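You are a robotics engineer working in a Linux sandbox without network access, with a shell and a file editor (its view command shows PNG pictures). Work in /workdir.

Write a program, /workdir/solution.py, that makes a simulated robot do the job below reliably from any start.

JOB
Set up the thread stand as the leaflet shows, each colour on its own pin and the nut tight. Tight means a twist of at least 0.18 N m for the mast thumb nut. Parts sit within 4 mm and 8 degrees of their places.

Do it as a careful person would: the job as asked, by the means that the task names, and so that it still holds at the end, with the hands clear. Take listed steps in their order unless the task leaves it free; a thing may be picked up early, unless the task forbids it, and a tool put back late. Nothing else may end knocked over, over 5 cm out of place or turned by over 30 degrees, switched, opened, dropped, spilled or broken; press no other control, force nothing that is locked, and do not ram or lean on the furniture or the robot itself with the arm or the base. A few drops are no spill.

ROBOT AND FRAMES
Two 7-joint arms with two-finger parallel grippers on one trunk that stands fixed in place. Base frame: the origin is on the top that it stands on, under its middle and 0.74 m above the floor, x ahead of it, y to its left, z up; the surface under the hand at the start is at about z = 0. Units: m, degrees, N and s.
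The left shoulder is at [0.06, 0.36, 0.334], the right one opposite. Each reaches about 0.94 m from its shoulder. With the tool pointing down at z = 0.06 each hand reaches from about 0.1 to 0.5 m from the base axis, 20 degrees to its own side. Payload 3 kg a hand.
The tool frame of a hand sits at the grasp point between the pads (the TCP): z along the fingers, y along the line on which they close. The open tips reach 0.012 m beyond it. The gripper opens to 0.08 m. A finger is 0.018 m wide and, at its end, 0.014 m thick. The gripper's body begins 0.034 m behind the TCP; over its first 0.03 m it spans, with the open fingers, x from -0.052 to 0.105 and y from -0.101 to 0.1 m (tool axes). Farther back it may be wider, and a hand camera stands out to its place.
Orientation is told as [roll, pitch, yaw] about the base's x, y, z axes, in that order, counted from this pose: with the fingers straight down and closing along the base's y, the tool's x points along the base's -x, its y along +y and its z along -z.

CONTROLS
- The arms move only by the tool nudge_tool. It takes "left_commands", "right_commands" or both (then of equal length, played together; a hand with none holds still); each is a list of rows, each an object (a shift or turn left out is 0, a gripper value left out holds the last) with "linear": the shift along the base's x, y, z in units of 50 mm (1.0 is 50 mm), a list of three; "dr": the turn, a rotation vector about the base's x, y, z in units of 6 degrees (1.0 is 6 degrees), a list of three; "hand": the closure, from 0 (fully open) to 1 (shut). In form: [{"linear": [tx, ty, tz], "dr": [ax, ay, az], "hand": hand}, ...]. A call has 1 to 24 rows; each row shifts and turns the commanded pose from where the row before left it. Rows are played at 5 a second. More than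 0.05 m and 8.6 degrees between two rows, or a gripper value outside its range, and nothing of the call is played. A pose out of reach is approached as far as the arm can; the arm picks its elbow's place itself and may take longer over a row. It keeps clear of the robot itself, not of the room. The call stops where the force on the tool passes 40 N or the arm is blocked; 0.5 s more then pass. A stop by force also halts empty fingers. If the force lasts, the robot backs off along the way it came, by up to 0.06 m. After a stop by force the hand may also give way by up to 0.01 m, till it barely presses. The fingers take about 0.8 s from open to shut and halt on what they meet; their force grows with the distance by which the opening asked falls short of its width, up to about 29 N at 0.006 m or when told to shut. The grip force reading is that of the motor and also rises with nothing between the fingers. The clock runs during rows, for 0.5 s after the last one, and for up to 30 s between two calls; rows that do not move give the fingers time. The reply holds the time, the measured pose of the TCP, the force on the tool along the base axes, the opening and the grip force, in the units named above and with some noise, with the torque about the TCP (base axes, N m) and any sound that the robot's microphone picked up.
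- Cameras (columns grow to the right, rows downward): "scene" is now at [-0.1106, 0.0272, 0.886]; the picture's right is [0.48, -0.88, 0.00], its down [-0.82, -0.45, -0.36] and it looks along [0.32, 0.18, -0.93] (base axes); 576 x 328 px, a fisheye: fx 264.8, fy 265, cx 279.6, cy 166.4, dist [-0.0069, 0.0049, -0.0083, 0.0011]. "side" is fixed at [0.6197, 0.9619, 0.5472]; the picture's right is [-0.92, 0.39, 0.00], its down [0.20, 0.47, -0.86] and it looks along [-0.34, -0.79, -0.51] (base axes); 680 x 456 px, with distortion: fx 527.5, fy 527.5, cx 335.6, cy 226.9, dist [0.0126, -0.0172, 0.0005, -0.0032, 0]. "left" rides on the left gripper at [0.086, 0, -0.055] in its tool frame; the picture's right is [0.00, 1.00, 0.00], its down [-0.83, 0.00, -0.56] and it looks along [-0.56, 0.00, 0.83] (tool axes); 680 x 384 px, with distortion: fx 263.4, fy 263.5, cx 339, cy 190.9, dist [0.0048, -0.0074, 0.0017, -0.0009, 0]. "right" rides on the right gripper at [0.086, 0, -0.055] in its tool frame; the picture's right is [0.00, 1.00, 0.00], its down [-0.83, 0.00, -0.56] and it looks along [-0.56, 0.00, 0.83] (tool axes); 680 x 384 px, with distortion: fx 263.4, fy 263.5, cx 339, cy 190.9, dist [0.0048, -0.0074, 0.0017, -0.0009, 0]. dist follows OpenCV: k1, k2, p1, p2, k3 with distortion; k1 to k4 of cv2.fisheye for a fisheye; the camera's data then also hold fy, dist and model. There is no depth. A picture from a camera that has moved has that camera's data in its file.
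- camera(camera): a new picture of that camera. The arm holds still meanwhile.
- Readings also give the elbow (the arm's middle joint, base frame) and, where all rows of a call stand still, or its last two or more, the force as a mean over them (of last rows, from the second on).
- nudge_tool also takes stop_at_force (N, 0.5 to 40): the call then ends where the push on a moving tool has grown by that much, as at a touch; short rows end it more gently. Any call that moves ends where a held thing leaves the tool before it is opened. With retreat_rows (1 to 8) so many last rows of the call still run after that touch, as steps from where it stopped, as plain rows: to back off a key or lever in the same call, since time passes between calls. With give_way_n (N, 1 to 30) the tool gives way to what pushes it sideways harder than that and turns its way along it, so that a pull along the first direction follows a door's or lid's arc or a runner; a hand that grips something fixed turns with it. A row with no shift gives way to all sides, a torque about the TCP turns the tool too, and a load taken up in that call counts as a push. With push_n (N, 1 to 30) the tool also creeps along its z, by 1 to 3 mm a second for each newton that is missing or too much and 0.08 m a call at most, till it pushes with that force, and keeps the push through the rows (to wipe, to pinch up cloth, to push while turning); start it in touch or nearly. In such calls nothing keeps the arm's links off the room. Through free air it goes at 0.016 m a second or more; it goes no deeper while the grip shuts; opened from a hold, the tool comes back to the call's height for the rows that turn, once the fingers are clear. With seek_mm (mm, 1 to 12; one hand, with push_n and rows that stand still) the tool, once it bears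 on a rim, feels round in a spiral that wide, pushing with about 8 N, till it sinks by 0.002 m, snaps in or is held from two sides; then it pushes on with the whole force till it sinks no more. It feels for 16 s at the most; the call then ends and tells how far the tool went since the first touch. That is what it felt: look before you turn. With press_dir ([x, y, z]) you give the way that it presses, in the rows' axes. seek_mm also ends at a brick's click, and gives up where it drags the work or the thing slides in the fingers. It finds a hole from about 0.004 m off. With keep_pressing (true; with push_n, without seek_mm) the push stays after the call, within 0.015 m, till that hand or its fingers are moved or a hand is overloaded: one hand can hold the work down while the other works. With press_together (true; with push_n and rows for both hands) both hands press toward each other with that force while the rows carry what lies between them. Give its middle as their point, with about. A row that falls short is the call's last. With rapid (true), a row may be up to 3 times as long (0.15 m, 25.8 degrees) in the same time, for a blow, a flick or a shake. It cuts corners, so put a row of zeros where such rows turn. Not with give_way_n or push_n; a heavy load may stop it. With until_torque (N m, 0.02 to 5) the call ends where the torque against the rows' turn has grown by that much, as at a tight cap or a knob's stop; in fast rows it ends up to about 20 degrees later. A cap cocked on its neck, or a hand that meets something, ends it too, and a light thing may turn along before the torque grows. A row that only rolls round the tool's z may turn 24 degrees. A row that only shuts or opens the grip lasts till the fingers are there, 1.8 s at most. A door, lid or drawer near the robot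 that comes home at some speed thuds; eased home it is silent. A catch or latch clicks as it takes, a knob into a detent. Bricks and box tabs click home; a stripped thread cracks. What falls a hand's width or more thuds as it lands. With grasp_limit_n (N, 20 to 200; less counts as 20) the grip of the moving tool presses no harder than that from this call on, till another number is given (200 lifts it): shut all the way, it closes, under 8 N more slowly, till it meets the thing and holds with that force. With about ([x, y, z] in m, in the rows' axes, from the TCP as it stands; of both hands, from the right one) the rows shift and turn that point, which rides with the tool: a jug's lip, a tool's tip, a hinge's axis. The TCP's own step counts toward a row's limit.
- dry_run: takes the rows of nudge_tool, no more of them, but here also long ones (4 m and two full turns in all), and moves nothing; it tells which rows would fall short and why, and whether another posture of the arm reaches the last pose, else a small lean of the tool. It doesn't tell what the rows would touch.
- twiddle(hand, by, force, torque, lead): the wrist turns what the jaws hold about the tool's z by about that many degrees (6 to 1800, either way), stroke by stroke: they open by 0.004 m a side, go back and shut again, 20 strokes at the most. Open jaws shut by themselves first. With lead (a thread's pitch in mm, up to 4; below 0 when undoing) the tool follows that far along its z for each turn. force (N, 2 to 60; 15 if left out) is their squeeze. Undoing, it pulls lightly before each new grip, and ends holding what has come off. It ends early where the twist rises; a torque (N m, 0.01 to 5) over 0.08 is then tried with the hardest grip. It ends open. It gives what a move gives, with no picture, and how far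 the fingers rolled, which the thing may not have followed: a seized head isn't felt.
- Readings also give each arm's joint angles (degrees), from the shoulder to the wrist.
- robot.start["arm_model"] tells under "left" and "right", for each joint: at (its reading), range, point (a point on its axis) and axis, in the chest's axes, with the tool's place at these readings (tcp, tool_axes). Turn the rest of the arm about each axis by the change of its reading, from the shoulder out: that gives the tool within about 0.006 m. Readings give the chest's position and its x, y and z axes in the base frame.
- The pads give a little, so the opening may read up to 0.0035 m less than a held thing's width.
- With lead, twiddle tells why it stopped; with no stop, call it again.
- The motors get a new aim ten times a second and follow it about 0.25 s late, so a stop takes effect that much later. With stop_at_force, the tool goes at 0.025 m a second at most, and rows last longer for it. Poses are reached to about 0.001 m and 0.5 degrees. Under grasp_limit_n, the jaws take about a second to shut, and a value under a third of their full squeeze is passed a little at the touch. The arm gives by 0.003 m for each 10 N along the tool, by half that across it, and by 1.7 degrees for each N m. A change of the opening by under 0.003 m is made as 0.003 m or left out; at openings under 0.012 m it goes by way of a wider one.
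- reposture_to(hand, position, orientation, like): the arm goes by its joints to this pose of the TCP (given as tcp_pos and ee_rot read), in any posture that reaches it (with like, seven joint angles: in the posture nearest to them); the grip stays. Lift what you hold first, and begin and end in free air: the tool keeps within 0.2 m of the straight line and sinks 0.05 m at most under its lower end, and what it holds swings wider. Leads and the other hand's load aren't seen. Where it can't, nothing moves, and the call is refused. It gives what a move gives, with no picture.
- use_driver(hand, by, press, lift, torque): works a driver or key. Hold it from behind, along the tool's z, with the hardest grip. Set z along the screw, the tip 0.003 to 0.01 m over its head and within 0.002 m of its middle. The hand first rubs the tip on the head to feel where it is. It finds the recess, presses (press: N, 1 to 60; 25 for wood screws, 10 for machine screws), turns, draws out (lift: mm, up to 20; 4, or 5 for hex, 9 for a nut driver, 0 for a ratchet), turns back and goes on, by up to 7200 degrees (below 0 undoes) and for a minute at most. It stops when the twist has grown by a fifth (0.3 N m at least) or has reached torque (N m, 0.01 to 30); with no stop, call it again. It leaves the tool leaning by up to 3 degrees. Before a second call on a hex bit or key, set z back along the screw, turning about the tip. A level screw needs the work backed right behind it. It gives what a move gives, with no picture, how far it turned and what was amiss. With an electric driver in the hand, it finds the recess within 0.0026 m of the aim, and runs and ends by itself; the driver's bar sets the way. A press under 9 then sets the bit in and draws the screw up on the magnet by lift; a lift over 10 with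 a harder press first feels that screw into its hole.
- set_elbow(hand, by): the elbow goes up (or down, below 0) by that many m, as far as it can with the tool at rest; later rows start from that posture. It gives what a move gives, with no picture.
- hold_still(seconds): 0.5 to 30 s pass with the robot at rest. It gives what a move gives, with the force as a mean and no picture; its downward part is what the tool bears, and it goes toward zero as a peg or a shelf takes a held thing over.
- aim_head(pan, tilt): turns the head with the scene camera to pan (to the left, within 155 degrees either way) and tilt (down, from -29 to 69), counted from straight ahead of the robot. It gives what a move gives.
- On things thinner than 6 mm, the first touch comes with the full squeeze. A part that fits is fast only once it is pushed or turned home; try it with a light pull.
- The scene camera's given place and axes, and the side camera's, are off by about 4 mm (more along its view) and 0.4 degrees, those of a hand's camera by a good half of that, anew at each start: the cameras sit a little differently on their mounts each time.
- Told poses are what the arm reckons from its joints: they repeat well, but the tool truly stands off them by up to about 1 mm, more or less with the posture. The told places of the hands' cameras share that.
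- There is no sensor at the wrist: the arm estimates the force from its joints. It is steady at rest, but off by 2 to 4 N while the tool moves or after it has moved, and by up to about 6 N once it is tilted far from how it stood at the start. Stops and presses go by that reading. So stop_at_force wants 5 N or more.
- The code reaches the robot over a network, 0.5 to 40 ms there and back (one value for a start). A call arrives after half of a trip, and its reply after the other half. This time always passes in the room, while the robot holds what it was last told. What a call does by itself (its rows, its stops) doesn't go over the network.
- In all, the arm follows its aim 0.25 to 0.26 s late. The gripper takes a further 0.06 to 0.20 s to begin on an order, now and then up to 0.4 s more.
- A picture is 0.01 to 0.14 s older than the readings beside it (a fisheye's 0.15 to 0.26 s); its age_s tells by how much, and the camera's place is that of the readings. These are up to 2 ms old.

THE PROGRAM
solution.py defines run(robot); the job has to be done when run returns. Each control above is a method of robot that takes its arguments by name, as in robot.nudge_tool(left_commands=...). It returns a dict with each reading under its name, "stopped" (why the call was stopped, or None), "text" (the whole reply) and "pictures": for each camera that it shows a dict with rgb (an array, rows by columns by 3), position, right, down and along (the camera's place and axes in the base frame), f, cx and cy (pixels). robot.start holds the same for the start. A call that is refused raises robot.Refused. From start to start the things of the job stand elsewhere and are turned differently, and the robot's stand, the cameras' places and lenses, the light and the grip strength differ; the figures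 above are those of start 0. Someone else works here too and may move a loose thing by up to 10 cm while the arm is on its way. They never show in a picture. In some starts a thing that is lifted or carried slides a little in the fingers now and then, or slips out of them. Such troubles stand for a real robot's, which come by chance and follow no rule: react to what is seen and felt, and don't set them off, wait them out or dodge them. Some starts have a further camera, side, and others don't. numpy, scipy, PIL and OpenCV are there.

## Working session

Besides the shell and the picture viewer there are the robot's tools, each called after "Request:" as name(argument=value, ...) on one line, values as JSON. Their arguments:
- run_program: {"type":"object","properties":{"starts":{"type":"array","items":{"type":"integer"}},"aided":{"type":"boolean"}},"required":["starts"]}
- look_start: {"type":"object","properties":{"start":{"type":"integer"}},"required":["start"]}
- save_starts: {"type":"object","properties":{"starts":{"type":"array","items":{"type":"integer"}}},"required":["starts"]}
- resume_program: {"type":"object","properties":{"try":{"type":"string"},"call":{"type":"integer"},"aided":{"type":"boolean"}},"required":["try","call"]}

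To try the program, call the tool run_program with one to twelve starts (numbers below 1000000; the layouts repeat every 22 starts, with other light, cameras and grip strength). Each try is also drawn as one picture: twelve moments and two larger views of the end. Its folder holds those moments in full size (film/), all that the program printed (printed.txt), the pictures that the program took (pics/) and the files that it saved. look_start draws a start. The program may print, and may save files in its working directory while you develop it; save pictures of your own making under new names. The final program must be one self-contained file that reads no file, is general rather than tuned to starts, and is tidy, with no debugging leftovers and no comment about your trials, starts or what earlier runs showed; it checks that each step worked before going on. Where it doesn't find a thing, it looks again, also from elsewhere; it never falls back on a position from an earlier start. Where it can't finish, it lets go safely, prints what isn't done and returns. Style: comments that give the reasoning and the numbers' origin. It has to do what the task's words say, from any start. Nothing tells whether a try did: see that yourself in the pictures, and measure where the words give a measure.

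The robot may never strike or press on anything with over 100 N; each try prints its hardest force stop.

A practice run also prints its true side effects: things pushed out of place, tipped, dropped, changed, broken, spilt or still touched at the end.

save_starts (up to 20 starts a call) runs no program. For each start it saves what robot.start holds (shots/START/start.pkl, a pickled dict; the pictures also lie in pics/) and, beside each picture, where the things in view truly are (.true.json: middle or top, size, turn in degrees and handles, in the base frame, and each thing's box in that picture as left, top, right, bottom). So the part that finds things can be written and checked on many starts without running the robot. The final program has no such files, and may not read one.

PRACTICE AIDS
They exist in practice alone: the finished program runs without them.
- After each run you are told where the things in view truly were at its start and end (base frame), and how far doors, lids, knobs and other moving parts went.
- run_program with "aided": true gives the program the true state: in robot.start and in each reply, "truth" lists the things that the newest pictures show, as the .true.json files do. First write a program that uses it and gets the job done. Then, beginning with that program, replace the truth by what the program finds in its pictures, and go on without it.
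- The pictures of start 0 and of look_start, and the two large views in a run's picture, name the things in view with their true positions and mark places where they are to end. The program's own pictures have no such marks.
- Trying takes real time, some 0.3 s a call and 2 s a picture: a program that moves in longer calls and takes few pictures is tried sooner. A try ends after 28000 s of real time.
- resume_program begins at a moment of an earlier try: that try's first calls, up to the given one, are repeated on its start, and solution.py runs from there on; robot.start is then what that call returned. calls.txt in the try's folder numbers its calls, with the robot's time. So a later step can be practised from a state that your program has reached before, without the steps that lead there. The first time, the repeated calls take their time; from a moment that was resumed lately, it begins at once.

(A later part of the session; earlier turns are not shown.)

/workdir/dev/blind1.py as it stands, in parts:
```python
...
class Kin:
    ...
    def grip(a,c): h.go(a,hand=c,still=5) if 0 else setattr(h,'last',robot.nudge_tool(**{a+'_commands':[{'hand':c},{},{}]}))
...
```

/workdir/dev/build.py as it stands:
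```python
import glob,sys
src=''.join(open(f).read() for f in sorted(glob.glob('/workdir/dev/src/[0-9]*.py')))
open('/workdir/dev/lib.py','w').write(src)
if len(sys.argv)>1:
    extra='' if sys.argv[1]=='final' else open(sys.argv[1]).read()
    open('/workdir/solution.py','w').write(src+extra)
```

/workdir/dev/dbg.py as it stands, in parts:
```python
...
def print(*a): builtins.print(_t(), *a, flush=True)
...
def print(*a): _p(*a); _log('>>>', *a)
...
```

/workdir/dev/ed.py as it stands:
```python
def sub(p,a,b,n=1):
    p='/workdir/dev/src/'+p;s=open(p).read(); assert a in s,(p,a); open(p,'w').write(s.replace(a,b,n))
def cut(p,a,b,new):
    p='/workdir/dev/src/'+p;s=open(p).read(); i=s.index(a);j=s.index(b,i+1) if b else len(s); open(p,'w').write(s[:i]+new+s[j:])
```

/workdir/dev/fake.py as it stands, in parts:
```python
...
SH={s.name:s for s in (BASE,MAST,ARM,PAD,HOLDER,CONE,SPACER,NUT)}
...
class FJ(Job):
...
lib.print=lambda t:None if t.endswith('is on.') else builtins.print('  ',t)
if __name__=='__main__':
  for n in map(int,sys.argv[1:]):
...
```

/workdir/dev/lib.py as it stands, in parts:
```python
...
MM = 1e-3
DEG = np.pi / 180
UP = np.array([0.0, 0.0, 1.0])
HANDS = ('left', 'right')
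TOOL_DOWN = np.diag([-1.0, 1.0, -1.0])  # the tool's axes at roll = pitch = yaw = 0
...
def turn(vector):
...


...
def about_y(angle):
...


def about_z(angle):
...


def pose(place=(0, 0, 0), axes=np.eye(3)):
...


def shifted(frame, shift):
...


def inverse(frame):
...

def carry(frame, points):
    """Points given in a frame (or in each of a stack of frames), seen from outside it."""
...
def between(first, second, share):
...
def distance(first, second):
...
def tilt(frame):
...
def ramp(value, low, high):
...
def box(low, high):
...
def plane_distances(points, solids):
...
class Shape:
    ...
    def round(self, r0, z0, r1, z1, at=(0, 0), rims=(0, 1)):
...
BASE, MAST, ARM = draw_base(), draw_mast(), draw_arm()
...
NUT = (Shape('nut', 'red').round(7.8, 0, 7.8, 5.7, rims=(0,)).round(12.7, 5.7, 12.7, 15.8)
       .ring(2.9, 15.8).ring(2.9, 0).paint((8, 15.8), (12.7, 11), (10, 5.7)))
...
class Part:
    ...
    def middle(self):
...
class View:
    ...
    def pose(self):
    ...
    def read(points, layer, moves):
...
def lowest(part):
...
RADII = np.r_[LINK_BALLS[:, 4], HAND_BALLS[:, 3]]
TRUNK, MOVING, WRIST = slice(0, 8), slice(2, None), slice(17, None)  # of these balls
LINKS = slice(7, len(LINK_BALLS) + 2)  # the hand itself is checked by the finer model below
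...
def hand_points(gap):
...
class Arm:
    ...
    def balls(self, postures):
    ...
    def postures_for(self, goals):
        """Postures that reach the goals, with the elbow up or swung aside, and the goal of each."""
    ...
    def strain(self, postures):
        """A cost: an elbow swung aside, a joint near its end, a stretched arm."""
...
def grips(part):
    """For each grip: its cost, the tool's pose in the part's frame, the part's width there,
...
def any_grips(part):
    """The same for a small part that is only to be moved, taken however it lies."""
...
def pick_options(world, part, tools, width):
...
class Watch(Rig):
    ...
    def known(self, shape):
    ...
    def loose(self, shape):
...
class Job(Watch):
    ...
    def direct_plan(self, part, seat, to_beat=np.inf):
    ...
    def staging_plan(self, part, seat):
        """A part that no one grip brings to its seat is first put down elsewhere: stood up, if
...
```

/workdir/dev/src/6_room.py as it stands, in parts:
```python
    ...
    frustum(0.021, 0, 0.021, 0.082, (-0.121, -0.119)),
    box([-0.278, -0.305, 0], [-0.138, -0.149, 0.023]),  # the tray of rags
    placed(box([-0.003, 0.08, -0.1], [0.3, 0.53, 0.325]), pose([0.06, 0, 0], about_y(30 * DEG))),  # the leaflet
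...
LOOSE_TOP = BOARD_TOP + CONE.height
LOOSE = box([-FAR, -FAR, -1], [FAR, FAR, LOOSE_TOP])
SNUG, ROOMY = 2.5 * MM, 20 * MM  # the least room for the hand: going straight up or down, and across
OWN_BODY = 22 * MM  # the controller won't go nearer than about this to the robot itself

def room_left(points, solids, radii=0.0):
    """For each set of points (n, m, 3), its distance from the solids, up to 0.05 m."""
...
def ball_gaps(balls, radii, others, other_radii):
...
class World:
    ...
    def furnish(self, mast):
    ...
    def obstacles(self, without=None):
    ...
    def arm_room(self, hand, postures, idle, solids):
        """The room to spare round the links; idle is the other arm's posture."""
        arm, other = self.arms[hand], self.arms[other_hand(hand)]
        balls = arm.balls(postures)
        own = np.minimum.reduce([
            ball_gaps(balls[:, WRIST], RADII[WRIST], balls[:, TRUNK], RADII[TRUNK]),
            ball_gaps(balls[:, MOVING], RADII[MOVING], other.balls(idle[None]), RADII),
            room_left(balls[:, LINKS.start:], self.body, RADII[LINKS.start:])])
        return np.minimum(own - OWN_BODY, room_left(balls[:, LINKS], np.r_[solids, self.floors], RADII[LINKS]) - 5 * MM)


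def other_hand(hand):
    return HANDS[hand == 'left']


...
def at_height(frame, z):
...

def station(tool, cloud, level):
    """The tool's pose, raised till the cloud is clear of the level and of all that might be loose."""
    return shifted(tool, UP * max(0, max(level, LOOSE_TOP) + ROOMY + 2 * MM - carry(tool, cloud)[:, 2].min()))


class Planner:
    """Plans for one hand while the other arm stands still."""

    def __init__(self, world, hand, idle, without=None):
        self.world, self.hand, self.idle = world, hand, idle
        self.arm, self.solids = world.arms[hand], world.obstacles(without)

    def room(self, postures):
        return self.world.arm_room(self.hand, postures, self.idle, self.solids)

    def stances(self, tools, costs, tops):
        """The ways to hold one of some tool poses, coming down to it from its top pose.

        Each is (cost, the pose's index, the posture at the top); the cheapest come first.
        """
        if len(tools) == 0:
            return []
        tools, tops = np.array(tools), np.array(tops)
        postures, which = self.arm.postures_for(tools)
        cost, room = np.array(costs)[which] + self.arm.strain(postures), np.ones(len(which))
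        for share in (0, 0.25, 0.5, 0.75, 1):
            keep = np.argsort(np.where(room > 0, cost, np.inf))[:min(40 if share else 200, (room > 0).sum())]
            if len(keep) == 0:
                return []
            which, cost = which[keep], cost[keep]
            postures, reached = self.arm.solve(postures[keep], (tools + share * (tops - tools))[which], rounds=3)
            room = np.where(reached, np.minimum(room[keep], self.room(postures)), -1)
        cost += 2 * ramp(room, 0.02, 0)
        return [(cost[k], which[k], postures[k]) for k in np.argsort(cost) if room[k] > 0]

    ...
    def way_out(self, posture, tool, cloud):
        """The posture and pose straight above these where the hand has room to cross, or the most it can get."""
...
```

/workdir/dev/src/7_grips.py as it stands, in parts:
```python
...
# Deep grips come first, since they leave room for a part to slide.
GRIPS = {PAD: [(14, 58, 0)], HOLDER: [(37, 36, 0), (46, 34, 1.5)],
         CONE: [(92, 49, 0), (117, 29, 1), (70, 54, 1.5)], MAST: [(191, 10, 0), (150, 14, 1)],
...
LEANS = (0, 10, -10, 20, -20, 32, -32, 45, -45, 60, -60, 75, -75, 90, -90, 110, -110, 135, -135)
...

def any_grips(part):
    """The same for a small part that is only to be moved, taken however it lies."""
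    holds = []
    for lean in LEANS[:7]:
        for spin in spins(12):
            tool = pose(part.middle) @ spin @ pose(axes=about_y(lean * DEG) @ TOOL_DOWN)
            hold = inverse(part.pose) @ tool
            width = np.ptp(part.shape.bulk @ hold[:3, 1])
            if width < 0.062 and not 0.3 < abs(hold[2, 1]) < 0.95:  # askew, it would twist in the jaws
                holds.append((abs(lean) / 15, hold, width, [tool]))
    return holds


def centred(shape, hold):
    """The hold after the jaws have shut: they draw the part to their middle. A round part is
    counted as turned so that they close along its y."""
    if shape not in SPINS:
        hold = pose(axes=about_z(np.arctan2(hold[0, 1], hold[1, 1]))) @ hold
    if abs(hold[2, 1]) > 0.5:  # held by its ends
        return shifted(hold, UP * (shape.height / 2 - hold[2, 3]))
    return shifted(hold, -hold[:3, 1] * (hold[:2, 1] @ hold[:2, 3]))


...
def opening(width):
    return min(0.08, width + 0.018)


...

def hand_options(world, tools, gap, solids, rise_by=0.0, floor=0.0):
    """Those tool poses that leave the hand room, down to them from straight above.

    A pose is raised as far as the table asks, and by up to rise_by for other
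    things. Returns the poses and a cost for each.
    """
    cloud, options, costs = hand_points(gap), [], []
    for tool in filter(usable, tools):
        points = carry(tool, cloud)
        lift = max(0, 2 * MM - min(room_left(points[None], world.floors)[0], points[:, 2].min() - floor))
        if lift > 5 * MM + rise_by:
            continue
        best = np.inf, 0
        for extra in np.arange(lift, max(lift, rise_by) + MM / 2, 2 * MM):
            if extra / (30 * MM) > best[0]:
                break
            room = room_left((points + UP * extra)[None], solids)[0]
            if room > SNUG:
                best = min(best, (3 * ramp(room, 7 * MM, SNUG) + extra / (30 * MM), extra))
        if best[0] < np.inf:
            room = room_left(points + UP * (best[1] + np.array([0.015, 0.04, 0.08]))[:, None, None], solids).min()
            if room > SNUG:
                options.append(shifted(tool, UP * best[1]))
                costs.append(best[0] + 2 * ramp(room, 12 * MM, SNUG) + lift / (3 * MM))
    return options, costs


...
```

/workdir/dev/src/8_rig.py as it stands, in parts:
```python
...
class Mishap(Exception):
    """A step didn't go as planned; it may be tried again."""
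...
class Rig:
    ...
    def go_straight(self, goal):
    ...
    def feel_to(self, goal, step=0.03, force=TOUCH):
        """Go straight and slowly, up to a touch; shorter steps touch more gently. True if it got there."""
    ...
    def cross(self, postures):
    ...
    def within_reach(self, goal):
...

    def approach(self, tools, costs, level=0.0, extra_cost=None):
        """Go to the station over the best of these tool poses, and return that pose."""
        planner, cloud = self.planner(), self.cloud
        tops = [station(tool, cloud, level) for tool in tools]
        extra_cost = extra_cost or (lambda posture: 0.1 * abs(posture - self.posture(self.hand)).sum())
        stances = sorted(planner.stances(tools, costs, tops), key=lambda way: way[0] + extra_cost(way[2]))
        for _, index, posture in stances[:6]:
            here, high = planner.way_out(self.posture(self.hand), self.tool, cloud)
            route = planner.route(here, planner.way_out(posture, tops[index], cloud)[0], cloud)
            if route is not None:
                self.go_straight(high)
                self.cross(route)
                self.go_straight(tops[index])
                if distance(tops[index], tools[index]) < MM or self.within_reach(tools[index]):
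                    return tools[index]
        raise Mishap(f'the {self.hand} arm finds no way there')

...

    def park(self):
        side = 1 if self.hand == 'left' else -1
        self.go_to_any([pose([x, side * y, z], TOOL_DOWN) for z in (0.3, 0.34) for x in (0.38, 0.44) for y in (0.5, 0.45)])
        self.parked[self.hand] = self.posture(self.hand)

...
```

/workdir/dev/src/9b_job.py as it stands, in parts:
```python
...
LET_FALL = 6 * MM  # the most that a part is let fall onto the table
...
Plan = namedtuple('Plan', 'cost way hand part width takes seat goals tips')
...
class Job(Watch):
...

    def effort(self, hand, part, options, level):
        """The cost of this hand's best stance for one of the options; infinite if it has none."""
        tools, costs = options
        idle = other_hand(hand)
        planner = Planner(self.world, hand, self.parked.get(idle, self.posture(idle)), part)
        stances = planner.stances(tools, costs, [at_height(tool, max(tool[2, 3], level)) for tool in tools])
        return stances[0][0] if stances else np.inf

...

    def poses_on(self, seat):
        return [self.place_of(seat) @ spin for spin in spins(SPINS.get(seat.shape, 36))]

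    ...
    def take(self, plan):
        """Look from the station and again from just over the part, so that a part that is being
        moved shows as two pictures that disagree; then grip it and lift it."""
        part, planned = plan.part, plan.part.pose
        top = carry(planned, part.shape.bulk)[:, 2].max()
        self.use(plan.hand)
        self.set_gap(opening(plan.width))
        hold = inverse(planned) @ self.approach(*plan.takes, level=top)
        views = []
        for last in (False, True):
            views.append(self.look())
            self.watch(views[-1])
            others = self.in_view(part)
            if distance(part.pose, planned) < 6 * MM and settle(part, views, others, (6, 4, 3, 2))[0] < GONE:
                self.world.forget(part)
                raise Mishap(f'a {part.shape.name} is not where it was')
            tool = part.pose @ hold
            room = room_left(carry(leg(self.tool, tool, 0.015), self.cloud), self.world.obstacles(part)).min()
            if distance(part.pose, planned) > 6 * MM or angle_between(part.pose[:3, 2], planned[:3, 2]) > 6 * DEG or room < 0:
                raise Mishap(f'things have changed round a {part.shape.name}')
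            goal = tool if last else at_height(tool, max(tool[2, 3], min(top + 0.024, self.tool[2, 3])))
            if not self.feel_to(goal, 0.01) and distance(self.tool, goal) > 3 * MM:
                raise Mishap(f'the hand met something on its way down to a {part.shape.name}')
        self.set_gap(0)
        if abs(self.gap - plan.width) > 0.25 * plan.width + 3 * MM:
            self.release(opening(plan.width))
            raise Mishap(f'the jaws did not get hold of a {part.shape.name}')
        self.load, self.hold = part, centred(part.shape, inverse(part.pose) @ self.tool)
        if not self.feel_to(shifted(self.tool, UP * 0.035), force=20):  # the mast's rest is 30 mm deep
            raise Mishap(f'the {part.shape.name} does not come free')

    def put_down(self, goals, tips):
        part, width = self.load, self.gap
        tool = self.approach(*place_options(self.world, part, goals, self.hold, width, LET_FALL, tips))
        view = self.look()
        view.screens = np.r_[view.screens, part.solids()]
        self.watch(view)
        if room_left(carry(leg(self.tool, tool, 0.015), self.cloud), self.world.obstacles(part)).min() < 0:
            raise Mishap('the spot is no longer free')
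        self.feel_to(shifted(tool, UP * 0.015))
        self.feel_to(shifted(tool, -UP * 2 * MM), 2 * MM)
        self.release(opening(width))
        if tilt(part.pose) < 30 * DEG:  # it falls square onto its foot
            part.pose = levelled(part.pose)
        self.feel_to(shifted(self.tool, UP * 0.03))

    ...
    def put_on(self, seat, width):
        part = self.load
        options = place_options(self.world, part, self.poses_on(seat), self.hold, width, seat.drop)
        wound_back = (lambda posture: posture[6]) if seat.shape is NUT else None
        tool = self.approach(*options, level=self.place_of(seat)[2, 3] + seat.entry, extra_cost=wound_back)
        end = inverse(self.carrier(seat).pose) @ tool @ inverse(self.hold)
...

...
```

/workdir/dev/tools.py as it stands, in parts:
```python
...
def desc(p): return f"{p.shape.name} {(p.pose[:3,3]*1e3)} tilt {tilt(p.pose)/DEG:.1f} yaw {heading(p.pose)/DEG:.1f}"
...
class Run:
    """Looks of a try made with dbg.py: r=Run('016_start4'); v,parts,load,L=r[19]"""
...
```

Request:
run_program(starts=[7])

```text
start 7: the program ran to its end; ended at 481 s after 403 calls; force stops 2, the hardest at 40 N; side effects: none; picture: runs/017_start7/film.png
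truly, at the start (base frame, m): thread stand base middle [0.384, -0.145, 0.045], turned -88.0 degrees; cone pad middle [0.253, -0.312, 0.013], turned -90.0 degrees; cone holder middle [0.42, -0.31, 0.033], turned -90.0 degrees; overlock cone middle [0.455, 0.098, 0.067], turned 127.0 degrees; cone pad middle [0.253, -0.4, 0.013], turned -90.0 degrees; cone holder middle [0.415, -0.39, 0.033], turned -90.0 degrees; overlock cone middle [0.145, 0.149, 0.059], turned -105.0 degrees; cone pad middle [0.157, -0.465, 0.005], turned 135.0 degrees; cone holder middle [0.474, -0.509, 0.033], turned -89.0 degrees; overlock cone middle [0.138, 0.022, 0.059], turned -169.0 degrees; cone pad middle [0.34, -0.312, 0.013], turned -90.0 degrees; cone holder middle [0.485, -0.36, 0.033], turned -90.0 degrees; overlock cone middle [0.357, 0.118, 0.067], turned -90.0 degrees; square mast middle [0.483, -0.445, 0.118], turned -90.0 degrees; thread guide arm middle [0.32, 0.21, 0.018], turned 0.0 degrees; thread guide arm middle [0.32, 0.26, 0.018], turned 0.0 degrees
truly, at the end (base frame, m): thread stand base middle [0.384, -0.145, 0.045], turned -88.0 degrees; cone pad middle [0.253, -0.312, 0.013], turned -90.0 degrees; cone holder middle [0.42, -0.31, 0.033], turned -90.0 degrees; overlock cone middle [0.455, 0.098, 0.067], turned 127.0 degrees; cone pad middle [0.253, -0.4, 0.013], turned -90.0 degrees; cone holder middle [0.415, -0.39, 0.033], turned -90.0 degrees; overlock cone middle [0.145, 0.149, 0.059], turned -105.0 degrees; cone pad middle [0.157, -0.465, 0.005], turned 135.0 degrees; cone holder middle [0.474, -0.509, 0.033], turned -89.0 degrees; overlock cone middle [0.138, 0.022, 0.059], turned -169.0 degrees; cone pad middle [0.34, -0.312, 0.013], turned -90.0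 degrees; cone holder middle [0.485, -0.36, 0.033], turned -90.0 degrees; overlock cone middle [0.357, 0.118, 0.067], turned -90.0 degrees; square mast middle [0.483, -0.445, 0.118], turned -90.0 degrees; thread guide arm middle [0.32, 0.21, 0.018], turned 0.0 degrees; thread guide arm middle [0.32, 0.26, 0.018], turned 0.0 degrees
84.  99. -39.] 
[ 356.5    4 c267 p0] left 0 90 0.16 repos 
   r 0.27 miss 0 1.1s self -13(17,2) other 301(10,9) body 114(28,4) q[ 88. -54. -67. 174. -63.  57. -49.] 
   r 0.26 miss 0 1.4s self -41(17,2) other 241(10,3) body 105(28,4) q[ 94. -79. -77. 174. -76.  80. -42.] 
   r 0.25 miss 0 3.4s self 37(24,2) other 486(3,3) body 94(28,4) q[ 140.   11. -107.  152. -160.  -33.   66.] 
[ 357.5    4 c268 p0] the left arm fell short
[ 382.0    4 c289 p0] left 32 90 0.16 nudge 
   r 0.17 miss 1 1.1s self 57(28,3) other 468(2,3) body 62(33,4) q[  13.  -33.   33.  174.   17.   69. -105.] 
   r 0.16 miss 1 1.7s self 32(28,3) other 467(2,3) body 52(33,4) q[  -4.  -47.   58.  174.   34.   78. -119.] 
   r 0.15 miss 10 0.7s self 32(28,3) other 467(2,3) body 52(33,4) q[  -4.  -47.   58.  174.   34.   78. -119.] 
[ 406.2    4 c311 p0] left 32 90 0.16 repos 
   r 0.14 miss 1 1.2s self -11(17,2) other 239(10,3) body 32(33,4) q[ 94. -80. -78. 174. -53. 103. -41.] 
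   r 0.13 miss 1 1.2s self -24(17,2) other 234(9,3) body 30(33,4) q[ 95. -97. -84. 174. -59. 118. -33.] 
   reposture_to was refused: it found no way there; nothing moved
[ 433.2    4 c334 p0] right 0 90 0.16 nudge 
   r 0.21 miss 0 0.9s self 298(17,6) other 0(24,2) body 54(28,4) q[ 75.  15.   4. 127.  -1.  38.  50.] 
   r 0.20 miss 1 0.9s self 300(17,6) other -7(24,2) body 47(28,4) q[ 76.  16.   4. 126.  -2.  38.  51.] 
   r 0.19 miss 5 0.7s self 302(17,7) other -11(24,2) body 47(28,4) q[ 76.  16.   4. 125.  -2.  38.  51.] 
[ 444.3    4 c348 p0] right 0 90 0.16 repos 
   r 0.21 miss 0 0.8s self 297(17,6) other -0(24,2) body 53(28,4) q[ 74.  15.   5. 127.  -2.  38.  50.] 
   r 0.20 miss 0 0.7s self 301(17,6) other -8(24,2) body 47(28,4) q[ 74.  16.   6. 126.  -2.  39.  51.] 
   reposture_to was refused: it found no way there; nothing moved
[ 463.3    5 c367 p0] right 20 0 0.16 nudge 
   r 0.14 miss 1 0.9s self 323(17,7) other -22(29,1) body 70(32,4) q[ 76.  19.   7. 126.  27.  21. 118.] 
   r 0.13 miss 3 0.8s self 325(17,7) other -29(29,1) body 63(32,4) q[ 77.  20.   7. 125.  27.  22. 119.] 
   r 0.12 miss 13 0.7s self 325(17,7) other -29(29,1) body 63(32,4) q[ 77.  20.   7. 125.  27.  22. 119.] 
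[ 478.8    5 c386 p0] right 20 0 0.16 repos 
   r 0.15 miss 1 0.8s self 320(17,7) other -11(29,1) body 76(32,5) q[ 74.  18.   9. 128.  27.  21. 118.] 
   r 0.14 miss 0 0.8s self 322(17,7) other -21(29,1) body 71(32,4) q[ 74.  19.   9. 126.  26.  21. 119.] 
   reposture_to was refused: it found no way there; nothing moved
```

```bash
cd /workdir; head -75 runs/017_start7/printed.txt | cut -c1-250; grep -n "stopped\|REFUSED" runs/017_start7/log.txt | cut -c1-280 | head
```

```text
[  26.3    1 c11 p0] probe -0.16 -0.135 tip z 50.6 stopped in row 8 (right hand): the force on the tool changed by as much as was asked; the commanded pose now lies on the row's line, as far along as the tool got
[  40.0    1 c16 p0] probe -0.17 -0.155 tip z 34.0 stopped in row 14 (right hand): the force on the tool passed its limit at 40 N (the readings are from after the stop); the commanded pose is now the measured one
[  54.3    1 c21 p0] probe -0.17 -0.19 tip z 34.0 stopped in row 13 (right hand): the force on the tool passed its limit at 40 N (the readings are from after the stop); the commanded pose is now the measured one
[  68.7    1 c26 p0] probe -0.2 -0.23 tip z 33.900000000000006 stopped in row 13 (right hand): the force on the tool changed by as much as was asked; the commanded pose now lies on the row's line, as far along as the tool got
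[  94.8    1 c46 p0] left 32 0 0.03 nudge 
   r 0.17 miss 1 0.9s self 54(29,0) other 519(2,3) body 48(29,4) q[ 75.   9. -30. 172.  12.  32.  -8.] 
   r 0.16 miss 0 1.0s self 43(29,0) other 532(2,3) body 37(29,4) q[ 86.  10. -38. 174.  17.  32. -11.] 
   r 0.15 miss 9 0.7s self 42(29,0) other 536(4,3) body 35(29,4) q[ 93.  11. -44. 174.  21.  32. -14.] 
[ 112.8    1 c64 p0] left 32 0 0.03 repos 
   r 0.17 miss 0 0.8s self 52(29,0) other 506(2,3) body 46(29,4) q[ 64.   8. -21. 173.   8.  32.  -6.] 
   r 0.16 miss 0 1.4s self 43(29,0) other 532(2,3) body 37(29,4) q[ 86.  10. -38. 174.  17.  32. -12.] 
   reposture_to was refused: it found no way there; nothing moved
[ 135.1    1 c85 p0] left 45 0 0.03 nudge 
   r 0.14 miss 1 0.9s self 44(29,0) other 518(2,3) body 40(29,4) q[ 74.  15. -28. 168.  14.  45. -10.] 
   r 0.13 miss 0 1.0s self 35(29,0) other 518(2,3) body 31(29,4) q[ 74.  14. -28. 170.  14.  44. -10.] 
   r 0.12 miss 10 0.7s self 35(29,0) other 518(2,3) body 31(29,4) q[ 74.  14. -28. 170.  14.  44. -10.] 
[ 154.4    1 c106 p0] left 45 0 0.03 repos 
   r 0.14 miss 0 0.8s self 44(29,0) other 500(2,3) body 40(29,4) q[ 59.  13. -16. 168.   7.  44.  -5.] 
   r 0.13 miss 1 0.7s self 35(29,0) other 500(2,3) body 30(29,4) q[ 59.  13. -15. 170.   7.  43.  -5.] 
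   reposture_to was refused: it found no way there; nothing moved
[ 174.7    1 c120 p0] left 20 0 0.03 nudge 
   r 0.22 miss 1 0.9s self 85(29,0) other 481(2,3) body 75(29,4) q[ 38.   7.   2. 172.  -1.  21.   0.] 
   r 0.21 miss 1 1.0s self 77(29,0) other 481(2,3) body 68(29,4) q[ 38.   6.   2. 174.  -1.  20.   0.] 
   r 0.20 miss 1 4.3s self -23(17,3) other 399(10,3) body 54(29,4) q[-58.  42.  70. 169. -75.  50.  48.] 
[ 202.8    2 c142 p0] left 20 0 0.03 repos 
   r 0.19 miss 0 1.1s self -25(17,3) other 485(2,3) body 46(29,4) q[-38.  16.  60. 174. -50.  27.  33.] 
   r 0.18 miss 0 1.0s self -39(17,3) other 452(10,9) body 36(29,4) q[-49.  23.  64. 174. -62.  32.  40.] 
   reposture_to was refused: it found no way there; nothing moved
[ 234.4    3 c167 p0] left 32 0 0.16 nudge 
   r 0.17 miss 1 1.0s self 56(29,3) other 468(2,3) body 96(29,4) q[ 13. -33.  33. 174.  17.  69. -14.] 
   r 0.16 miss 1 1.6s self 32(29,3) other 467(2,3) body 90(33,4) q[ -6. -49.  60. 174.  35.  79. -30.] 
   r 0.15 miss 10 0.7s self 32(29,3) other 467(2,3) body 90(33,4) q[ -6. -49.  60. 174.  35.  79. -30.] 
[ 254.4    3 c187 p0] left 32 0 0.16 repos 
   r 0.17 miss 0 1.6s self 55(29,3) other 467(2,3) body 96(29,4) q[ 11. -34.  36. 174.  18.  70. -16.] 
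   r 0.16 miss 1 1.4s self 32(29,3) other 467(2,3) body 90(33,4) q[ -5. -49.  60. 174.  35.  79. -30.] 
   reposture_to was refused: it found no way there; nothing moved
[ 272.7    3 c202 p0] left 0 0 0.16 nudge 
   r 0.27 miss 1 0.9s self -16(17,2) other 297(10,3) body 112(29,4) q[ 90. -57. -69. 173. -65.  60.  43.] 
   r 0.26 miss 1 1.0s self -44(17,2) other 240(10,3) body 101(29,4) q[ 95. -82. -79. 174. -78.  84.  49.] 
   r 0.25 miss 6 0.7s self -52(17,2) other 237(9,3) body 98(29,4) q[ 97. -99. -83. 174. -84.  99.  50.] 
[ 286.0    4 c214 p0] left 0 0 0.16 repos 
   r 0.29 miss 0 1.8s self 67(19,3) other 467(2,3) body 131(29,4) q[ 11. -31.  40. 174.  34.  36. -22.] 
   r 0.28 miss 0 1.1s self 54(19,3) other 466(2,3) body 122(29,4) q[ -0. -40.  55. 174.  50.  44. -33.] 
   reposture_to was refused: it found no way there; nothing moved
[ 304.6    4 c227 p0] left 0 180 0.16 nudge 
   r 0.28 miss 1 1.2s self 55(19,3) other 467(2,3) body 152(25,5) q[ -6. -46.  63. 173.  57.  50. 142.] 
   r 0.27 miss 4 0.7s self 50(19,3) other 467(2,3) body 147(25,5) q[ -5. -48.  63. 174.  58.  51. 142.] 
   r 0.26 miss 14 0.8s self 50(19,3) other 467(2,3) body 148(25,5) q[ -5. -48.  63. 174.  58.  51. 142.] 
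[ 317.1    4 c239 p0] left 0 180 0.16 repos 
   r 0.29 miss 0 1.7s self 66(19,3) other 467(2,3) body 160(25,5) q[ 10. -31.  40. 174.  34.  36. 157.] 
   r 0.28 miss 1 1.1s self 53(19,3) other 466(2,3) body 151(25,5) q[ -0. -40.  55. 174.  50.  44. 147.] 
   reposture_to was refused: it found no way there; nothing moved
[ 337.4    4 c253 p0] left 0 90 0.16 nudge 
   r 0.27 miss 0 1.0s self -16(17,2) other 294(10,3) body 115(28,4) q[ 90. -58. -69. 173. -65.  61. -48.] 
   r 0.26 miss 1 0.9s self -44(17,2) other 240(10,3) body 103(28,4) q[ 95. -82. -79. 174. -78.  83. -41.] 
   r 0.25 miss 6 0.7s self -53(17,2) other 238(9,3) body 100(28,4) q[ 97. -99. -83. 174. -84.  99. -39.] 
[ 356.5    4 c267 p0] left 0 90 0.16 repos 
   r 0.27 miss 0 1.1s self -13(17,2) other 301(10,9) body 114(28,4) q[ 88. -54. -67. 174. -63.  57. -49.] 
   r 0.26 miss 0 1.4s self -41(17,2) other 241(10,3) body 105(28,4) q[ 94. -79. -77. 174. -76.  80. -42.] 
   r 0.25 miss 0 3.4s self 37(24,2) other 486(3,3) body 94(28,4) q[ 140.   11. -107.  152. -160.  -33.   66.] 
[ 357.5    4 c268 p0] the left arm fell short
[ 382.0    4 c289 p0] left 32 90 0.16 nudge 
   r 0.17 miss 1 1.1s self 57(28,3) other 468(2,3) body 62(33,4) q[  13.  -33.   33.  174.   17.   69. -105.] 
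   r 0.16 miss 1 1.7s self 32(28,3) other 467(2,3) body 52(33,4) q[  -4.  -47.   58.  174.   34.   78. -119.] 
   r 0.15 miss 10 0.7s self 32(28,3) other 467(2,3) body 52(33,4) q[  -4.  -47.   58.  174.   34.   78. -119.] 
[ 406.2    4 c311 p0] left 32 90 0.16 repos 
   r 0.14 miss 1 1.2s self -11(17,2) other 239(10,3) body 32(33,4) q[ 94. -80. -78. 174. -53. 103. -41.] 
   r 0.13 miss 1 1.2s self -24(17,2) other 234(9,3) body 30(33,4) q[ 95. -97. -84. 174. -59. 118. -33.] 
   reposture_to was refused: it found no way there; nothing moved
[ 433.2    4 c334 p0] right 0 90 0.16 nudge 
   r 0.21 miss 0 0.9s self 298(17,6) other 0(24,2) body 54(28,4) q[ 75.  15.   4. 127.  -1.  38.  50.] 
   r 0.20 miss 1 0.9s self 300(17,6) other -7(24,2) body 47(28,4) q[ 76.  16.   4. 126.  -2.  38.  51.] 
   r 0.19 miss 5 0.7s self 302(17,7) other -11(24,2) body 47(28,4) q[ 76.  16.   4. 125.  -2.  38.  51.] 
[ 444.3    4 c348 p0] right 0 90 0.16 repos 
   r 0.21 miss 0 0.8s self 297(17,6) other -0(24,2) body 53(28,4) q[ 74.  15.   5. 127.  -2.  38.  50.] 
11:[  26.3    1 c11 p0]   nudge r 2.1s [ 322.4 -579.9   62.6] [ -0.2  -0.2 -59.6] F[-0.9  1.  -0.2] gap 0.0 stop_at_force=5 stopped in row 8 (right hand): the force on the tool changed by as much as was asked; the 
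12:[  26.3    1 c11 p0] >>> probe -0.16 -0.135 tip z 50.6 stopped in row 8 (right hand): the force on the tool changed by as much as was asked; the commanded pose now lies on the row's line, as far along as the tool got
17:[  40.0    1 c16 p0]   nudge r 3.2s [ 312.8 -600.    46. ] [ -0.2  -0.2 -60.1] F[-0.8  0.2  0.2] gap 0.0 stop_at_force=5 stopped in row 14 (right hand): the force on the tool passed its limit at 40 N (the readin
18:[  40.0    1 c16 p0] >>> probe -0.17 -0.155 tip z 34.0 stopped in row 14 (right hand): the force on the tool passed its limit at 40 N (the readings are from after the stop); the commanded pose is now the measured one
23:[  54.3    1 c21 p0]   nudge r 3.1s [ 312.1 -634.4   46. ] [  0.2   0.1 -60.1] F[-1.2  1.1  0.3] gap 0.0 stop_at_force=5 stopped in row 13 (right hand): the force on the tool passed its limit at 40 N (the readin
24:[  54.3    1 c21 p0] >>> probe -0.17 -0.19 tip z 34.0 stopped in row 13 (right hand): the force on the tool passed its limit at 40 N (the readings are from after the stop); the commanded pose is now the measured one
29:[  68.7    1 c26 p0]   nudge r 3.2s [ 283.7 -675.    45.9] [  0.   -0.3 -60. ] F[-0.4  0.  -0.8] gap 0.0 stop_at_force=5 stopped in row 13 (right hand): the force on the tool changed by as much as was asked; the
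30:[  68.7    1 c26 p0] >>> probe -0.2 -0.23 tip z 33.900000000000006 stopped in row 13 (right hand): the force on the tool changed by as much as was asked; the commanded pose now lies on the row's line, as far along as the tool got
72:[ 112.8    1 c64 p0] REFUSED reposture_to left reposture_to was refused: it found no way there; nothing moved
122:[ 154.4    1 c106 p0] REFUSED reposture_to left reposture_to was refused: it found no way there; nothing moved
```

```bash
cd /workdir/dev
python3 - <<'EOF'
from ed import *
sub('6_room.py',"    box([-0.278, -0.305, 0], [-0.138, -0.149, 0.023]),  # the tray of rags","    box([-0.282, -0.305, 0], [-0.138, -0.12, 0.035]),  # the tray of rags")
sub('6_room.py',"OWN_BODY = 22 * MM  # the controller won't go nearer than about this to the robot itself","OWN_BODY, OTHER_ARM = 32 * MM, 8 * MM  # the controller lets the balls come no nearer than about this")
cut('6_room.py','        own = np.minimum.reduce([','def other_hand','''        return np.minimum.reduce([
            ball_gaps(balls[:, WRIST], RADII[WRIST], balls[:, TRUNK], RADII[TRUNK]) - OWN_BODY,
            ball_gaps(balls[:, MOVING], RADII[MOVING], other.balls(idle[None]), RADII) - OTHER_ARM,
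            room_left(balls[:, LINKS.start:], self.body, RADII[LINKS.start:]) - OWN_BODY + 4 * MM,
            room_left(balls[:, LINKS], np.r_[solids, self.floors], RADII[LINKS]) - 5 * MM])


''')
EOF
python3 build.py; cat > t14.py <<'EOF'
from fake import *
def why(w,hand,idle,solids,q):
    arm,other=w.arms[hand],w.arms[other_hand(hand)];b=arm.balls(q[None])[0];o=other.balls(idle[None])[0];d={}
    def put(name,g,i0): i,k=np.unravel_index(g.argmin(),g.shape);d[f'{name}({i+i0},{k})']=g.min()
    put('self',cdist(b[WRIST],b[TRUNK])-RADII[WRIST,None]-RADII[TRUNK]-OWN_BODY,17);put('other',cdist(b[MOVING],o)-RADII[MOVING,None]-RADII-OTHER_ARM,2)
    put('body',plane_distances(b[7:],w.body).max(2)-RADII[7:,None]-OWN_BODY+.004,7);put('room',plane_distances(b[LINKS],np.r_[solids,w.floors]).max(2)-RADII[LINKS,None]-.005,7)
    k=min(d,key=d.get);return '%s %.0f'%(k,d[k]*1e3)
def diag(w,parked,part,options,label):
    tools,costs=options;out=f'{label} n={len(tools)}'
    for hand in HANDS if tools else ():
        idle=parked[other_hand(hand)];pl=Planner(w,hand,idle,part);ps,wh=pl.arm.postures_for(np.array(tools))
        if len(ps)==0: out+=f' | {hand} noIK';continue
        room=pl.room(ps);k=room.argmax();st=pl.stances(tools,costs,[at_height(t,max(t[2,3],.165)) for t in tools])
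        out+=f' | {hand} ik={len(ps)} {why(w,hand,idle,pl.solids,ps[k])} st={len(st)}'
    return out
def load(f):
    w0,parked,p,seat=pickle.load(open(f,'rb'));j=FJ(int(re.findall(r'\d+',f)[-1]));w=j.world
    w.parts=[Part(SH[x.shape.name],x.pose) for x in w0.parts];p=w.parts[[x is p for x in w0.parts].index(True)];w.furnish(Part(MAST,w0.rest.pose));j.parked=parked
    return j,p,[s for s in j.seats if s.name==seat.name][0]
if __name__=='__main__':
  for f in sys.argv[1:]:
    j,p,seat=load(f'/tmp/noway{f}.pkl');w=j.world
    print(f,desc(p),'rel',(p.pose[:2,3]-w.rest.pose[:2,3])*1e3)
    t=time.process_time();pl=j.direct_plan(p,seat) or j.staging_plan(p,seat)
    if pl: print('   OK',pl.hand,pl.cost,pl.seat and pl.seat.name,'%.0fs'%(time.process_time()-t));continue
    for cost,hold,width,tools in grips(p)+(any_grips(p) if tilt(p.pose)>1 else []):
        o=pick_options(w,p,tools,width)
        if o[0]: print('  ',diag(w,j.parked,p,o,f'h{hold[2,3]*1e3:.0f} lean {np.degrees(np.arctan2(-hold[0,2],-hold[2,2])):.0f}'))
EOF
export OMP_NUM_THREADS=1; ls -t /tmp/noway*.pkl | tr '\n' ' '; (python3 t14.py 1pad 3pad 7pad 8pad 14pad 16pad 18pad > /tmp/a.txt 2>&1 & python3 t14.py 19pad 21pad 0hol 2hol 21hol 3nut 6nut > /tmp/b.txt 2>&1; wait); cat /tmp/a.txt /tmp/b.txt
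```

```text
/tmp/noway21hol.pkl /tmp/noway21pad.pkl /tmp/noway19pad.pkl /tmp/noway18pad.pkl /tmp/noway16nut.pkl /tmp/noway16pad.pkl /tmp/noway14nut.pkl /tmp/noway14pad.pkl /tmp/noway8pad.pkl /tmp/noway3nut.pkl /tmp/noway3pad.pkl /tmp/noway7pad.pkl /tmp/noway6nut.pkl /tmp/noway2hol.pkl /tmp/noway1pad.pkl /tmp/noway0hol.pkl /tmp/noway6pad.pkl /tmp/noway5hol.pkl /tmp/noway4hol.pkl /tmp/noway4pad.pkl /tmp/noway20hol.pkl /tmp/noway13hol.pkl 1pad pad [ 181.7 -280.1    0.4] tilt 0.0 yaw 0.1 rel [-301.3  -35.1]
   OK left 4.766451256928353 pad for khaki 2s
3pad pad [ 214.3 -398.2    8. ] tilt 0.0 yaw 0.2 rel [-268.7  -53.2]
   OK left 4.2160747640243255 pad for khaki 2s
7pad pad [ 156.2 -464.5    0. ] tilt 0.0 yaw 0.1 rel [-326.8  -19.5]
   h14 lean -0 n=36 | left noIK | right ik=44 body(25,6) -9 st=0
   h14 lean 10 n=36 | left ik=20 other(20,1) -23 st=0 | right ik=8 body(28,6) -20 st=0
   h14 lean -10 n=36 | left ik=20 body(25,6) -37 st=0 | right ik=4 self(17,2) -19 st=0
   h14 lean 20 n=36 | left ik=41 other(21,1) -42 st=0 | right noIK
   h14 lean -20 n=33 | left ik=60 body(29,6) -43 st=0 | right noIK
   h14 lean 32 n=36 | left ik=47 body(28,6) -49 st=0 | right noIK
   h14 lean -32 n=20 | left ik=45 body(25,6) -51 st=0 | right noIK
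   h14 lean 45 n=34 | left ik=54 body(28,6) -32 st=0 | right ik=54 body(29,6) 14 st=0
8pad pad [ 137.9 -518.4   -0. ] tilt 0.0 yaw 0.1 rel [-345.1  -73.4]
   OK right 7.261345742698095 pad for khaki 2s
14pad pad [ 147.1 -515.     0. ] tilt 0.0 yaw 0.1 rel [-335.9  -70. ]
   OK right 9.169887650915431 pad for khaki 2s
16pad pad [ 167.8 -501.8    0. ] tilt 0.0 yaw 0.2 rel [-315.2  -56.8]
   OK right 8.02184914138674 pad for khaki 2s
18pad pad [ 185.5 -383.4    8. ] tilt 0.0 yaw -0.0 rel [-247.5  -38.4]
   OK left 11.801520726107862 pad for khaki 2s
19pad pad [ 225.1 -367.4    8. ] tilt 0.0 yaw -0.0 rel [-257.9  -72.4]
   OK left 6.434403917595139 pad for khaki 2s
21pad pad [ 203.8 -379.4    8. ] tilt 0.0 yaw 0.2 rel [-279.2  -34.4]
   OK left 4.932520257632907 pad for khaki 2s
0hol holder [ 464.6 -196.8    8. ] tilt 0.0 yaw -0.0 rel [-18.4 -51.8]
   h37 lean -0 n=1 | left ik=5 room(20,18) -9 st=0 | right ik=3 room(22,18) -8 st=0
   h46 lean -0 n=4 | left ik=18 room(22,18) -8 st=0 | right ik=15 room(22,18) -8 st=0
2hol holder [ 478.1 -394.9    8.2] tilt 0.0 yaw -0.0 rel [ -4.9 -49.9]
21hol holder [ 475.1 -393.     8. ] tilt 0.0 yaw -0.0 rel [ -7.9 -48. ]
3nut nut [ 318.3 -434.2   12.8] tilt 89.6 yaw -93.2 rel [-164.7  -89.2]
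6nut nut [ 523.4 -344.8   12.1] tilt 84.2 yaw -0.9 rel [ 40.4 -49.8]
```

```bash
cd /workdir/dev; python3 - <<'EOF'
from ed import *
sub('7_grips.py','HOLDER: [(37, 36, 0), (46, 34, 1.5)]','HOLDER: [(37, 36, 0), (46, 34, 1.5), (52, 33, 3)]')
cut('7_grips.py','def any_grips','def centred','''def any_grips(part):
    """The same for a small part that is only to be moved: by its sides or by its ends, however it
    lies. The fingertips have to reach below its middle."""
    holds, along = [], np.arctan2(part.pose[1, 2], part.pose[0, 2])
    for lean in LEANS[:9]:
        for yaw in (quarter + askew for quarter in range(0, 360, 90) for askew in (0, 12, -12)):
            for higher in np.array([0, 5, 10]) * MM:
                tool = pose(part.middle + UP * higher, about_z(along + yaw * DEG) @ about_y(lean * DEG) @ TOOL_DOWN)
                hold = inverse(part.pose) @ tool
                width = np.ptp(part.shape.bulk @ hold[:3, 1])
                if width < 0.062:
                    holds.append((abs(lean) / 15 + higher / (5 * MM) + bool(yaw % 90), hold, width, [tool]))
    return sorted(holds, key=lambda grip: grip[0])


''')
sub('7_grips.py','width + 0.018','width + 0.014')
cut('7_grips.py','def hand_options',None,'''def hand_options(world, tools, gap, solids, rise_by=0.0, floor=0.0, aslant=False):
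    """Those tool poses that leave the hand room, down to them from straight above or, if that is
    allowed, along the fingers. A pose is raised as far as the table asks, and by up to rise_by
    for other things."""
    cloud, options = hand_points(gap), []
    for tool in filter(usable, tools):
        points = carry(tool, cloud)
        lift = max(0, 2 * MM - min(room_left(points[None], world.floors)[0], points[:, 2].min() - floor))
        if lift > 6 * MM + rise_by:
            continue
        cost, rise = np.inf, 0
        for extra in np.arange(lift, max(lift, rise_by) + MM / 2, 2 * MM):
            if extra / (30 * MM) > cost:
                break
            room = room_left((points + UP * extra)[None], solids)[0]
            if room > SNUG:
                cost, rise = min((cost, rise), (3 * ramp(room, 7 * MM, SNUG) + extra / (30 * MM), extra))
        slants = [(0, UP), (1, tool[:3, 2] / tool[2, 2])][:1 + (aslant and tool[2, 2] > -np.cos(8 * DEG))]
        for more, slant in slants if cost < np.inf else ():
            room = room_left(points + UP * rise + np.array([0.015, 0.04, 0.08])[:, None, None] * slant, solids).min()
            if room > SNUG:
                options.append(Option(cost + more + 2 * ramp(room, 12 * MM, SNUG) + lift / (3 * MM),
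                                      shifted(tool, UP * rise), slant))
    return options


def pick_options(world, part, tools, width):
    floor = lowest(part) - (7 * MM if part.shape is ARM else 0)  # the guide arms lie on slats
    return hand_options(world, tools, opening(width), world.obstacles(), floor=max(floor, 0), aslant=part.shape is not MAST)


def place_options(world, part, goals, hold, width, drop, tips=(0,)):
    """Tool poses that put the part, held so, at one of the goal poses; or tipped by one of some
    angles, from which it falls square by itself."""
    options, solids = [], world.obstacles(part)
    for tip in tips:
        tipped = pose(axes=turn(hold[:3, 1] * tip * DEG))
        tipped = shifted(tipped, -UP * carry(tipped, part.shape.bulk)[:, 2].min() * (tip != 0))
        found = hand_options(world, [goal @ tipped @ hold for goal in goals], opening(width), solids, rise_by=drop)
        options += [option._replace(cost=option.cost + abs(tip) / 8) for option in found]
    return options


''')
cut('6_room.py','def station','class Planner','''# A pose that the tool might take. It comes down to it along slant, whose z is 1.
Option = namedtuple('Option', 'cost tool slant')


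def station(option, cloud, level):
    """The pose on the way to an option at which the cloud is clear of the level and of all that might be loose."""
    rise = max(level, LOOSE_TOP) + ROOMY + 2 * MM - carry(option.tool, cloud)[:, 2].min()
    return shifted(option.tool, option.slant * max(0, rise))


''')
cut('6_room.py','    def stances','        for share in (0, 0.25','''    def stances(self, options, cloud, level):
        """The ways to hold one of the options, coming down to it from its station.

        Each is (cost, the option's index, the posture at the station); the cheapest come first.
        """
        if not options:
            return []
        tools = np.array([option.tool for option in options])
        tops = np.array([station(option, cloud, level) for option in options])
        postures, which = self.arm.postures_for(tools)
        cost, room = np.array([option.cost for option in options])[which] + self.arm.strain(postures), np.ones(len(which))
''')
cut('8_rig.py','    def approach','    def park','''    def approach(self, options, level=0.0, extra_cost=None):
        """Go to the station of the best of these options, and return its pose."""
        planner, cloud = self.planner(), self.cloud
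        extra_cost = extra_cost or (lambda posture: 0.1 * abs(posture - self.posture(self.hand)).sum())
        stances = sorted(planner.stances(options, cloud, level), key=lambda way: way[0] + extra_cost(way[2]))
        for _, index, posture in stances[:6]:
            goal, top = options[index].tool, station(options[index], cloud, level)
            here, high = planner.way_out(self.posture(self.hand), self.tool, cloud)
            route = planner.route(here, planner.way_out(posture, top, cloud)[0], cloud)
            if route is not None:
                self.go_straight(high)
                self.cross(route)
                self.go_straight(top)
                if distance(top, goal) < MM or self.within_reach(goal):
                    return goal
        raise Mishap(f'the {self.hand} arm finds no way there')

    def go_to_any(self, tools):
        """Go to the first of these poses in free air that can be reached."""
        solids = np.r_[self.world.obstacles(self.load), LOOSE[None]]
        free = np.flatnonzero(room_left(carry(np.array(tools), self.cloud), solids) > ROOMY)
        self.approach([Option(0.4 * rank, tools[index], UP) for rank, index in enumerate(free)])

''')
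cut('9b_job.py','    def effort','    def poses_on','''    def effort(self, hand, part, options, cloud, level=0.0):
        """The cost of this hand's best stance for one of the options; infinite if it has none."""
        idle = other_hand(hand)
        planner = Planner(self.world, hand, self.parked.get(idle, self.posture(idle)), part)
        stances = planner.stances(options, cloud, level)
        return stances[0][0] if stances else np.inf

    def best_plan(self, part, holds, seat, goals, tips=(0,), to_beat=np.inf):
        """The cheapest way to take the part in one of the holds and put it at one of the goal poses."""
        best, (drop, level) = None, (seat.drop, goals[0][2, 3] + seat.entry) if seat else (LET_FALL, 0)
        for cost, hold, width, tools in holds:
            if cost + 1 > to_beat:
                break
            takes = pick_options(self.world, part, tools, width)
            puts = takes and place_options(self.world, part, goals, hold, width, drop, tips)
            cloud = np.r_[hand_points(width)[::5], carry(inverse(hold), part.shape.bulk)]
            for hand in HANDS if puts else ():
                way = part, hand, round(cost, 2), width
                total = cost + 1.5 * self.tried[way] + 0.3 * (hand != self.hand) + self.effort(hand, part, takes, cloud)
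                if total < to_beat:
                    total += self.effort(hand, part, puts, cloud, level)
                if total < to_beat:
                    best, to_beat = Plan(total, way, hand, part, width, takes, seat, goals, tips), total
        return best

''')
sub('9b_job.py','''        hold = inverse(planned) @ self.approach(*plan.takes, level=top)
        views = []''','''        hold = inverse(planned) @ self.approach(plan.takes, level=top)
        views, above = [], self.tool''')
sub('9b_job.py','''            goal = tool if last else at_height(tool, max(tool[2, 3], min(top + 0.024, self.tool[2, 3])))
''','''            goal = tool if last else between(tool, above, ramp(top + 0.024, tool[2, 3], above[2, 3]))
''')
sub('9b_job.py','''        if not self.feel_to(shifted(self.tool, UP * 0.035), force=20):  # the mast's rest is 30 mm deep
            raise Mishap(f'the {part.shape.name} does not come free')
''','''        if not self.feel_to(shifted(self.tool, above[:3, 3] - tool[:3, 3]), force=20):
            raise Mishap(f'the {part.shape.name} does not come free')
''')
sub('9b_job.py','self.approach(*place_options(','self.approach(place_options(')
sub('9b_job.py','self.approach(*options,','self.approach(options,')
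s=open('t14.py').read()
s=s.replace("tools,costs=options;","tools=[o.tool for o in options];").replace("pl.stances(tools,costs,[at_height(t,max(t[2,3],.165)) for t in tools])","pl.stances(options,hand_points(.05),0)").replace("if o[0]:","if o:")
s+='''    if p.shape is NUT and tilt(p.pose)<1:
        c,hold,width,_=grips(p)[0];print(desc(j.known(BASE)[0]),diag(w,j.parked,p,place_options(w,p,j.poses_on(seat),hold,width,0),'PUT'))
'''
open('t14.py','w').write(s)
EOF
python3 build.py;export OMP_NUM_THREADS=1; (python3 t14.py 7pad 14nut 16nut 0hol > /tmp/a.txt 2>&1 & python3 t14.py 2hol 21hol 3nut 6nut > /tmp/b.txt 2>&1; wait); cat /tmp/a.txt /tmp/b.txt
```

```text
7pad pad [ 156.2 -464.5    0. ] tilt 0.0 yaw 0.1 rel [-326.8  -19.5]
   OK right 8.592503948458733 pad for khaki 3s
14nut nut [ 360. -365.    8.] tilt 0.0 yaw 0.0 rel [-123.   80.]
   OK right 6.011311896140659 None 8s
16nut nut [ 360. -365.    8.] tilt 0.0 yaw 0.0 rel [-123.   80.]
   OK right 6.012253387027006 None 8s
0hol holder [ 464.6 -196.8    8. ] tilt 0.0 yaw -0.0 rel [-18.4 -51.8]
   OK right 5.592044484191736 holder for khaki 1s
2hol holder [ 478.1 -394.9    8.2] tilt 0.0 yaw -0.0 rel [ -4.9 -49.9]
   OK right 6.777803863970756 holder for khaki 1s
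21hol holder [ 475.1 -393.     8. ] tilt 0.0 yaw -0.0 rel [ -7.9 -48. ]
   OK right 9.0949571540633 holder for khaki 1s
3nut nut [ 318.3 -434.2   12.8] tilt 89.6 yaw -93.2 rel [-164.7  -89.2]
6nut nut [ 523.4 -344.8   12.1] tilt 84.2 yaw -0.9 rel [ 40.4 -49.8]
   OK right 4.805735855252156 None 2s
```

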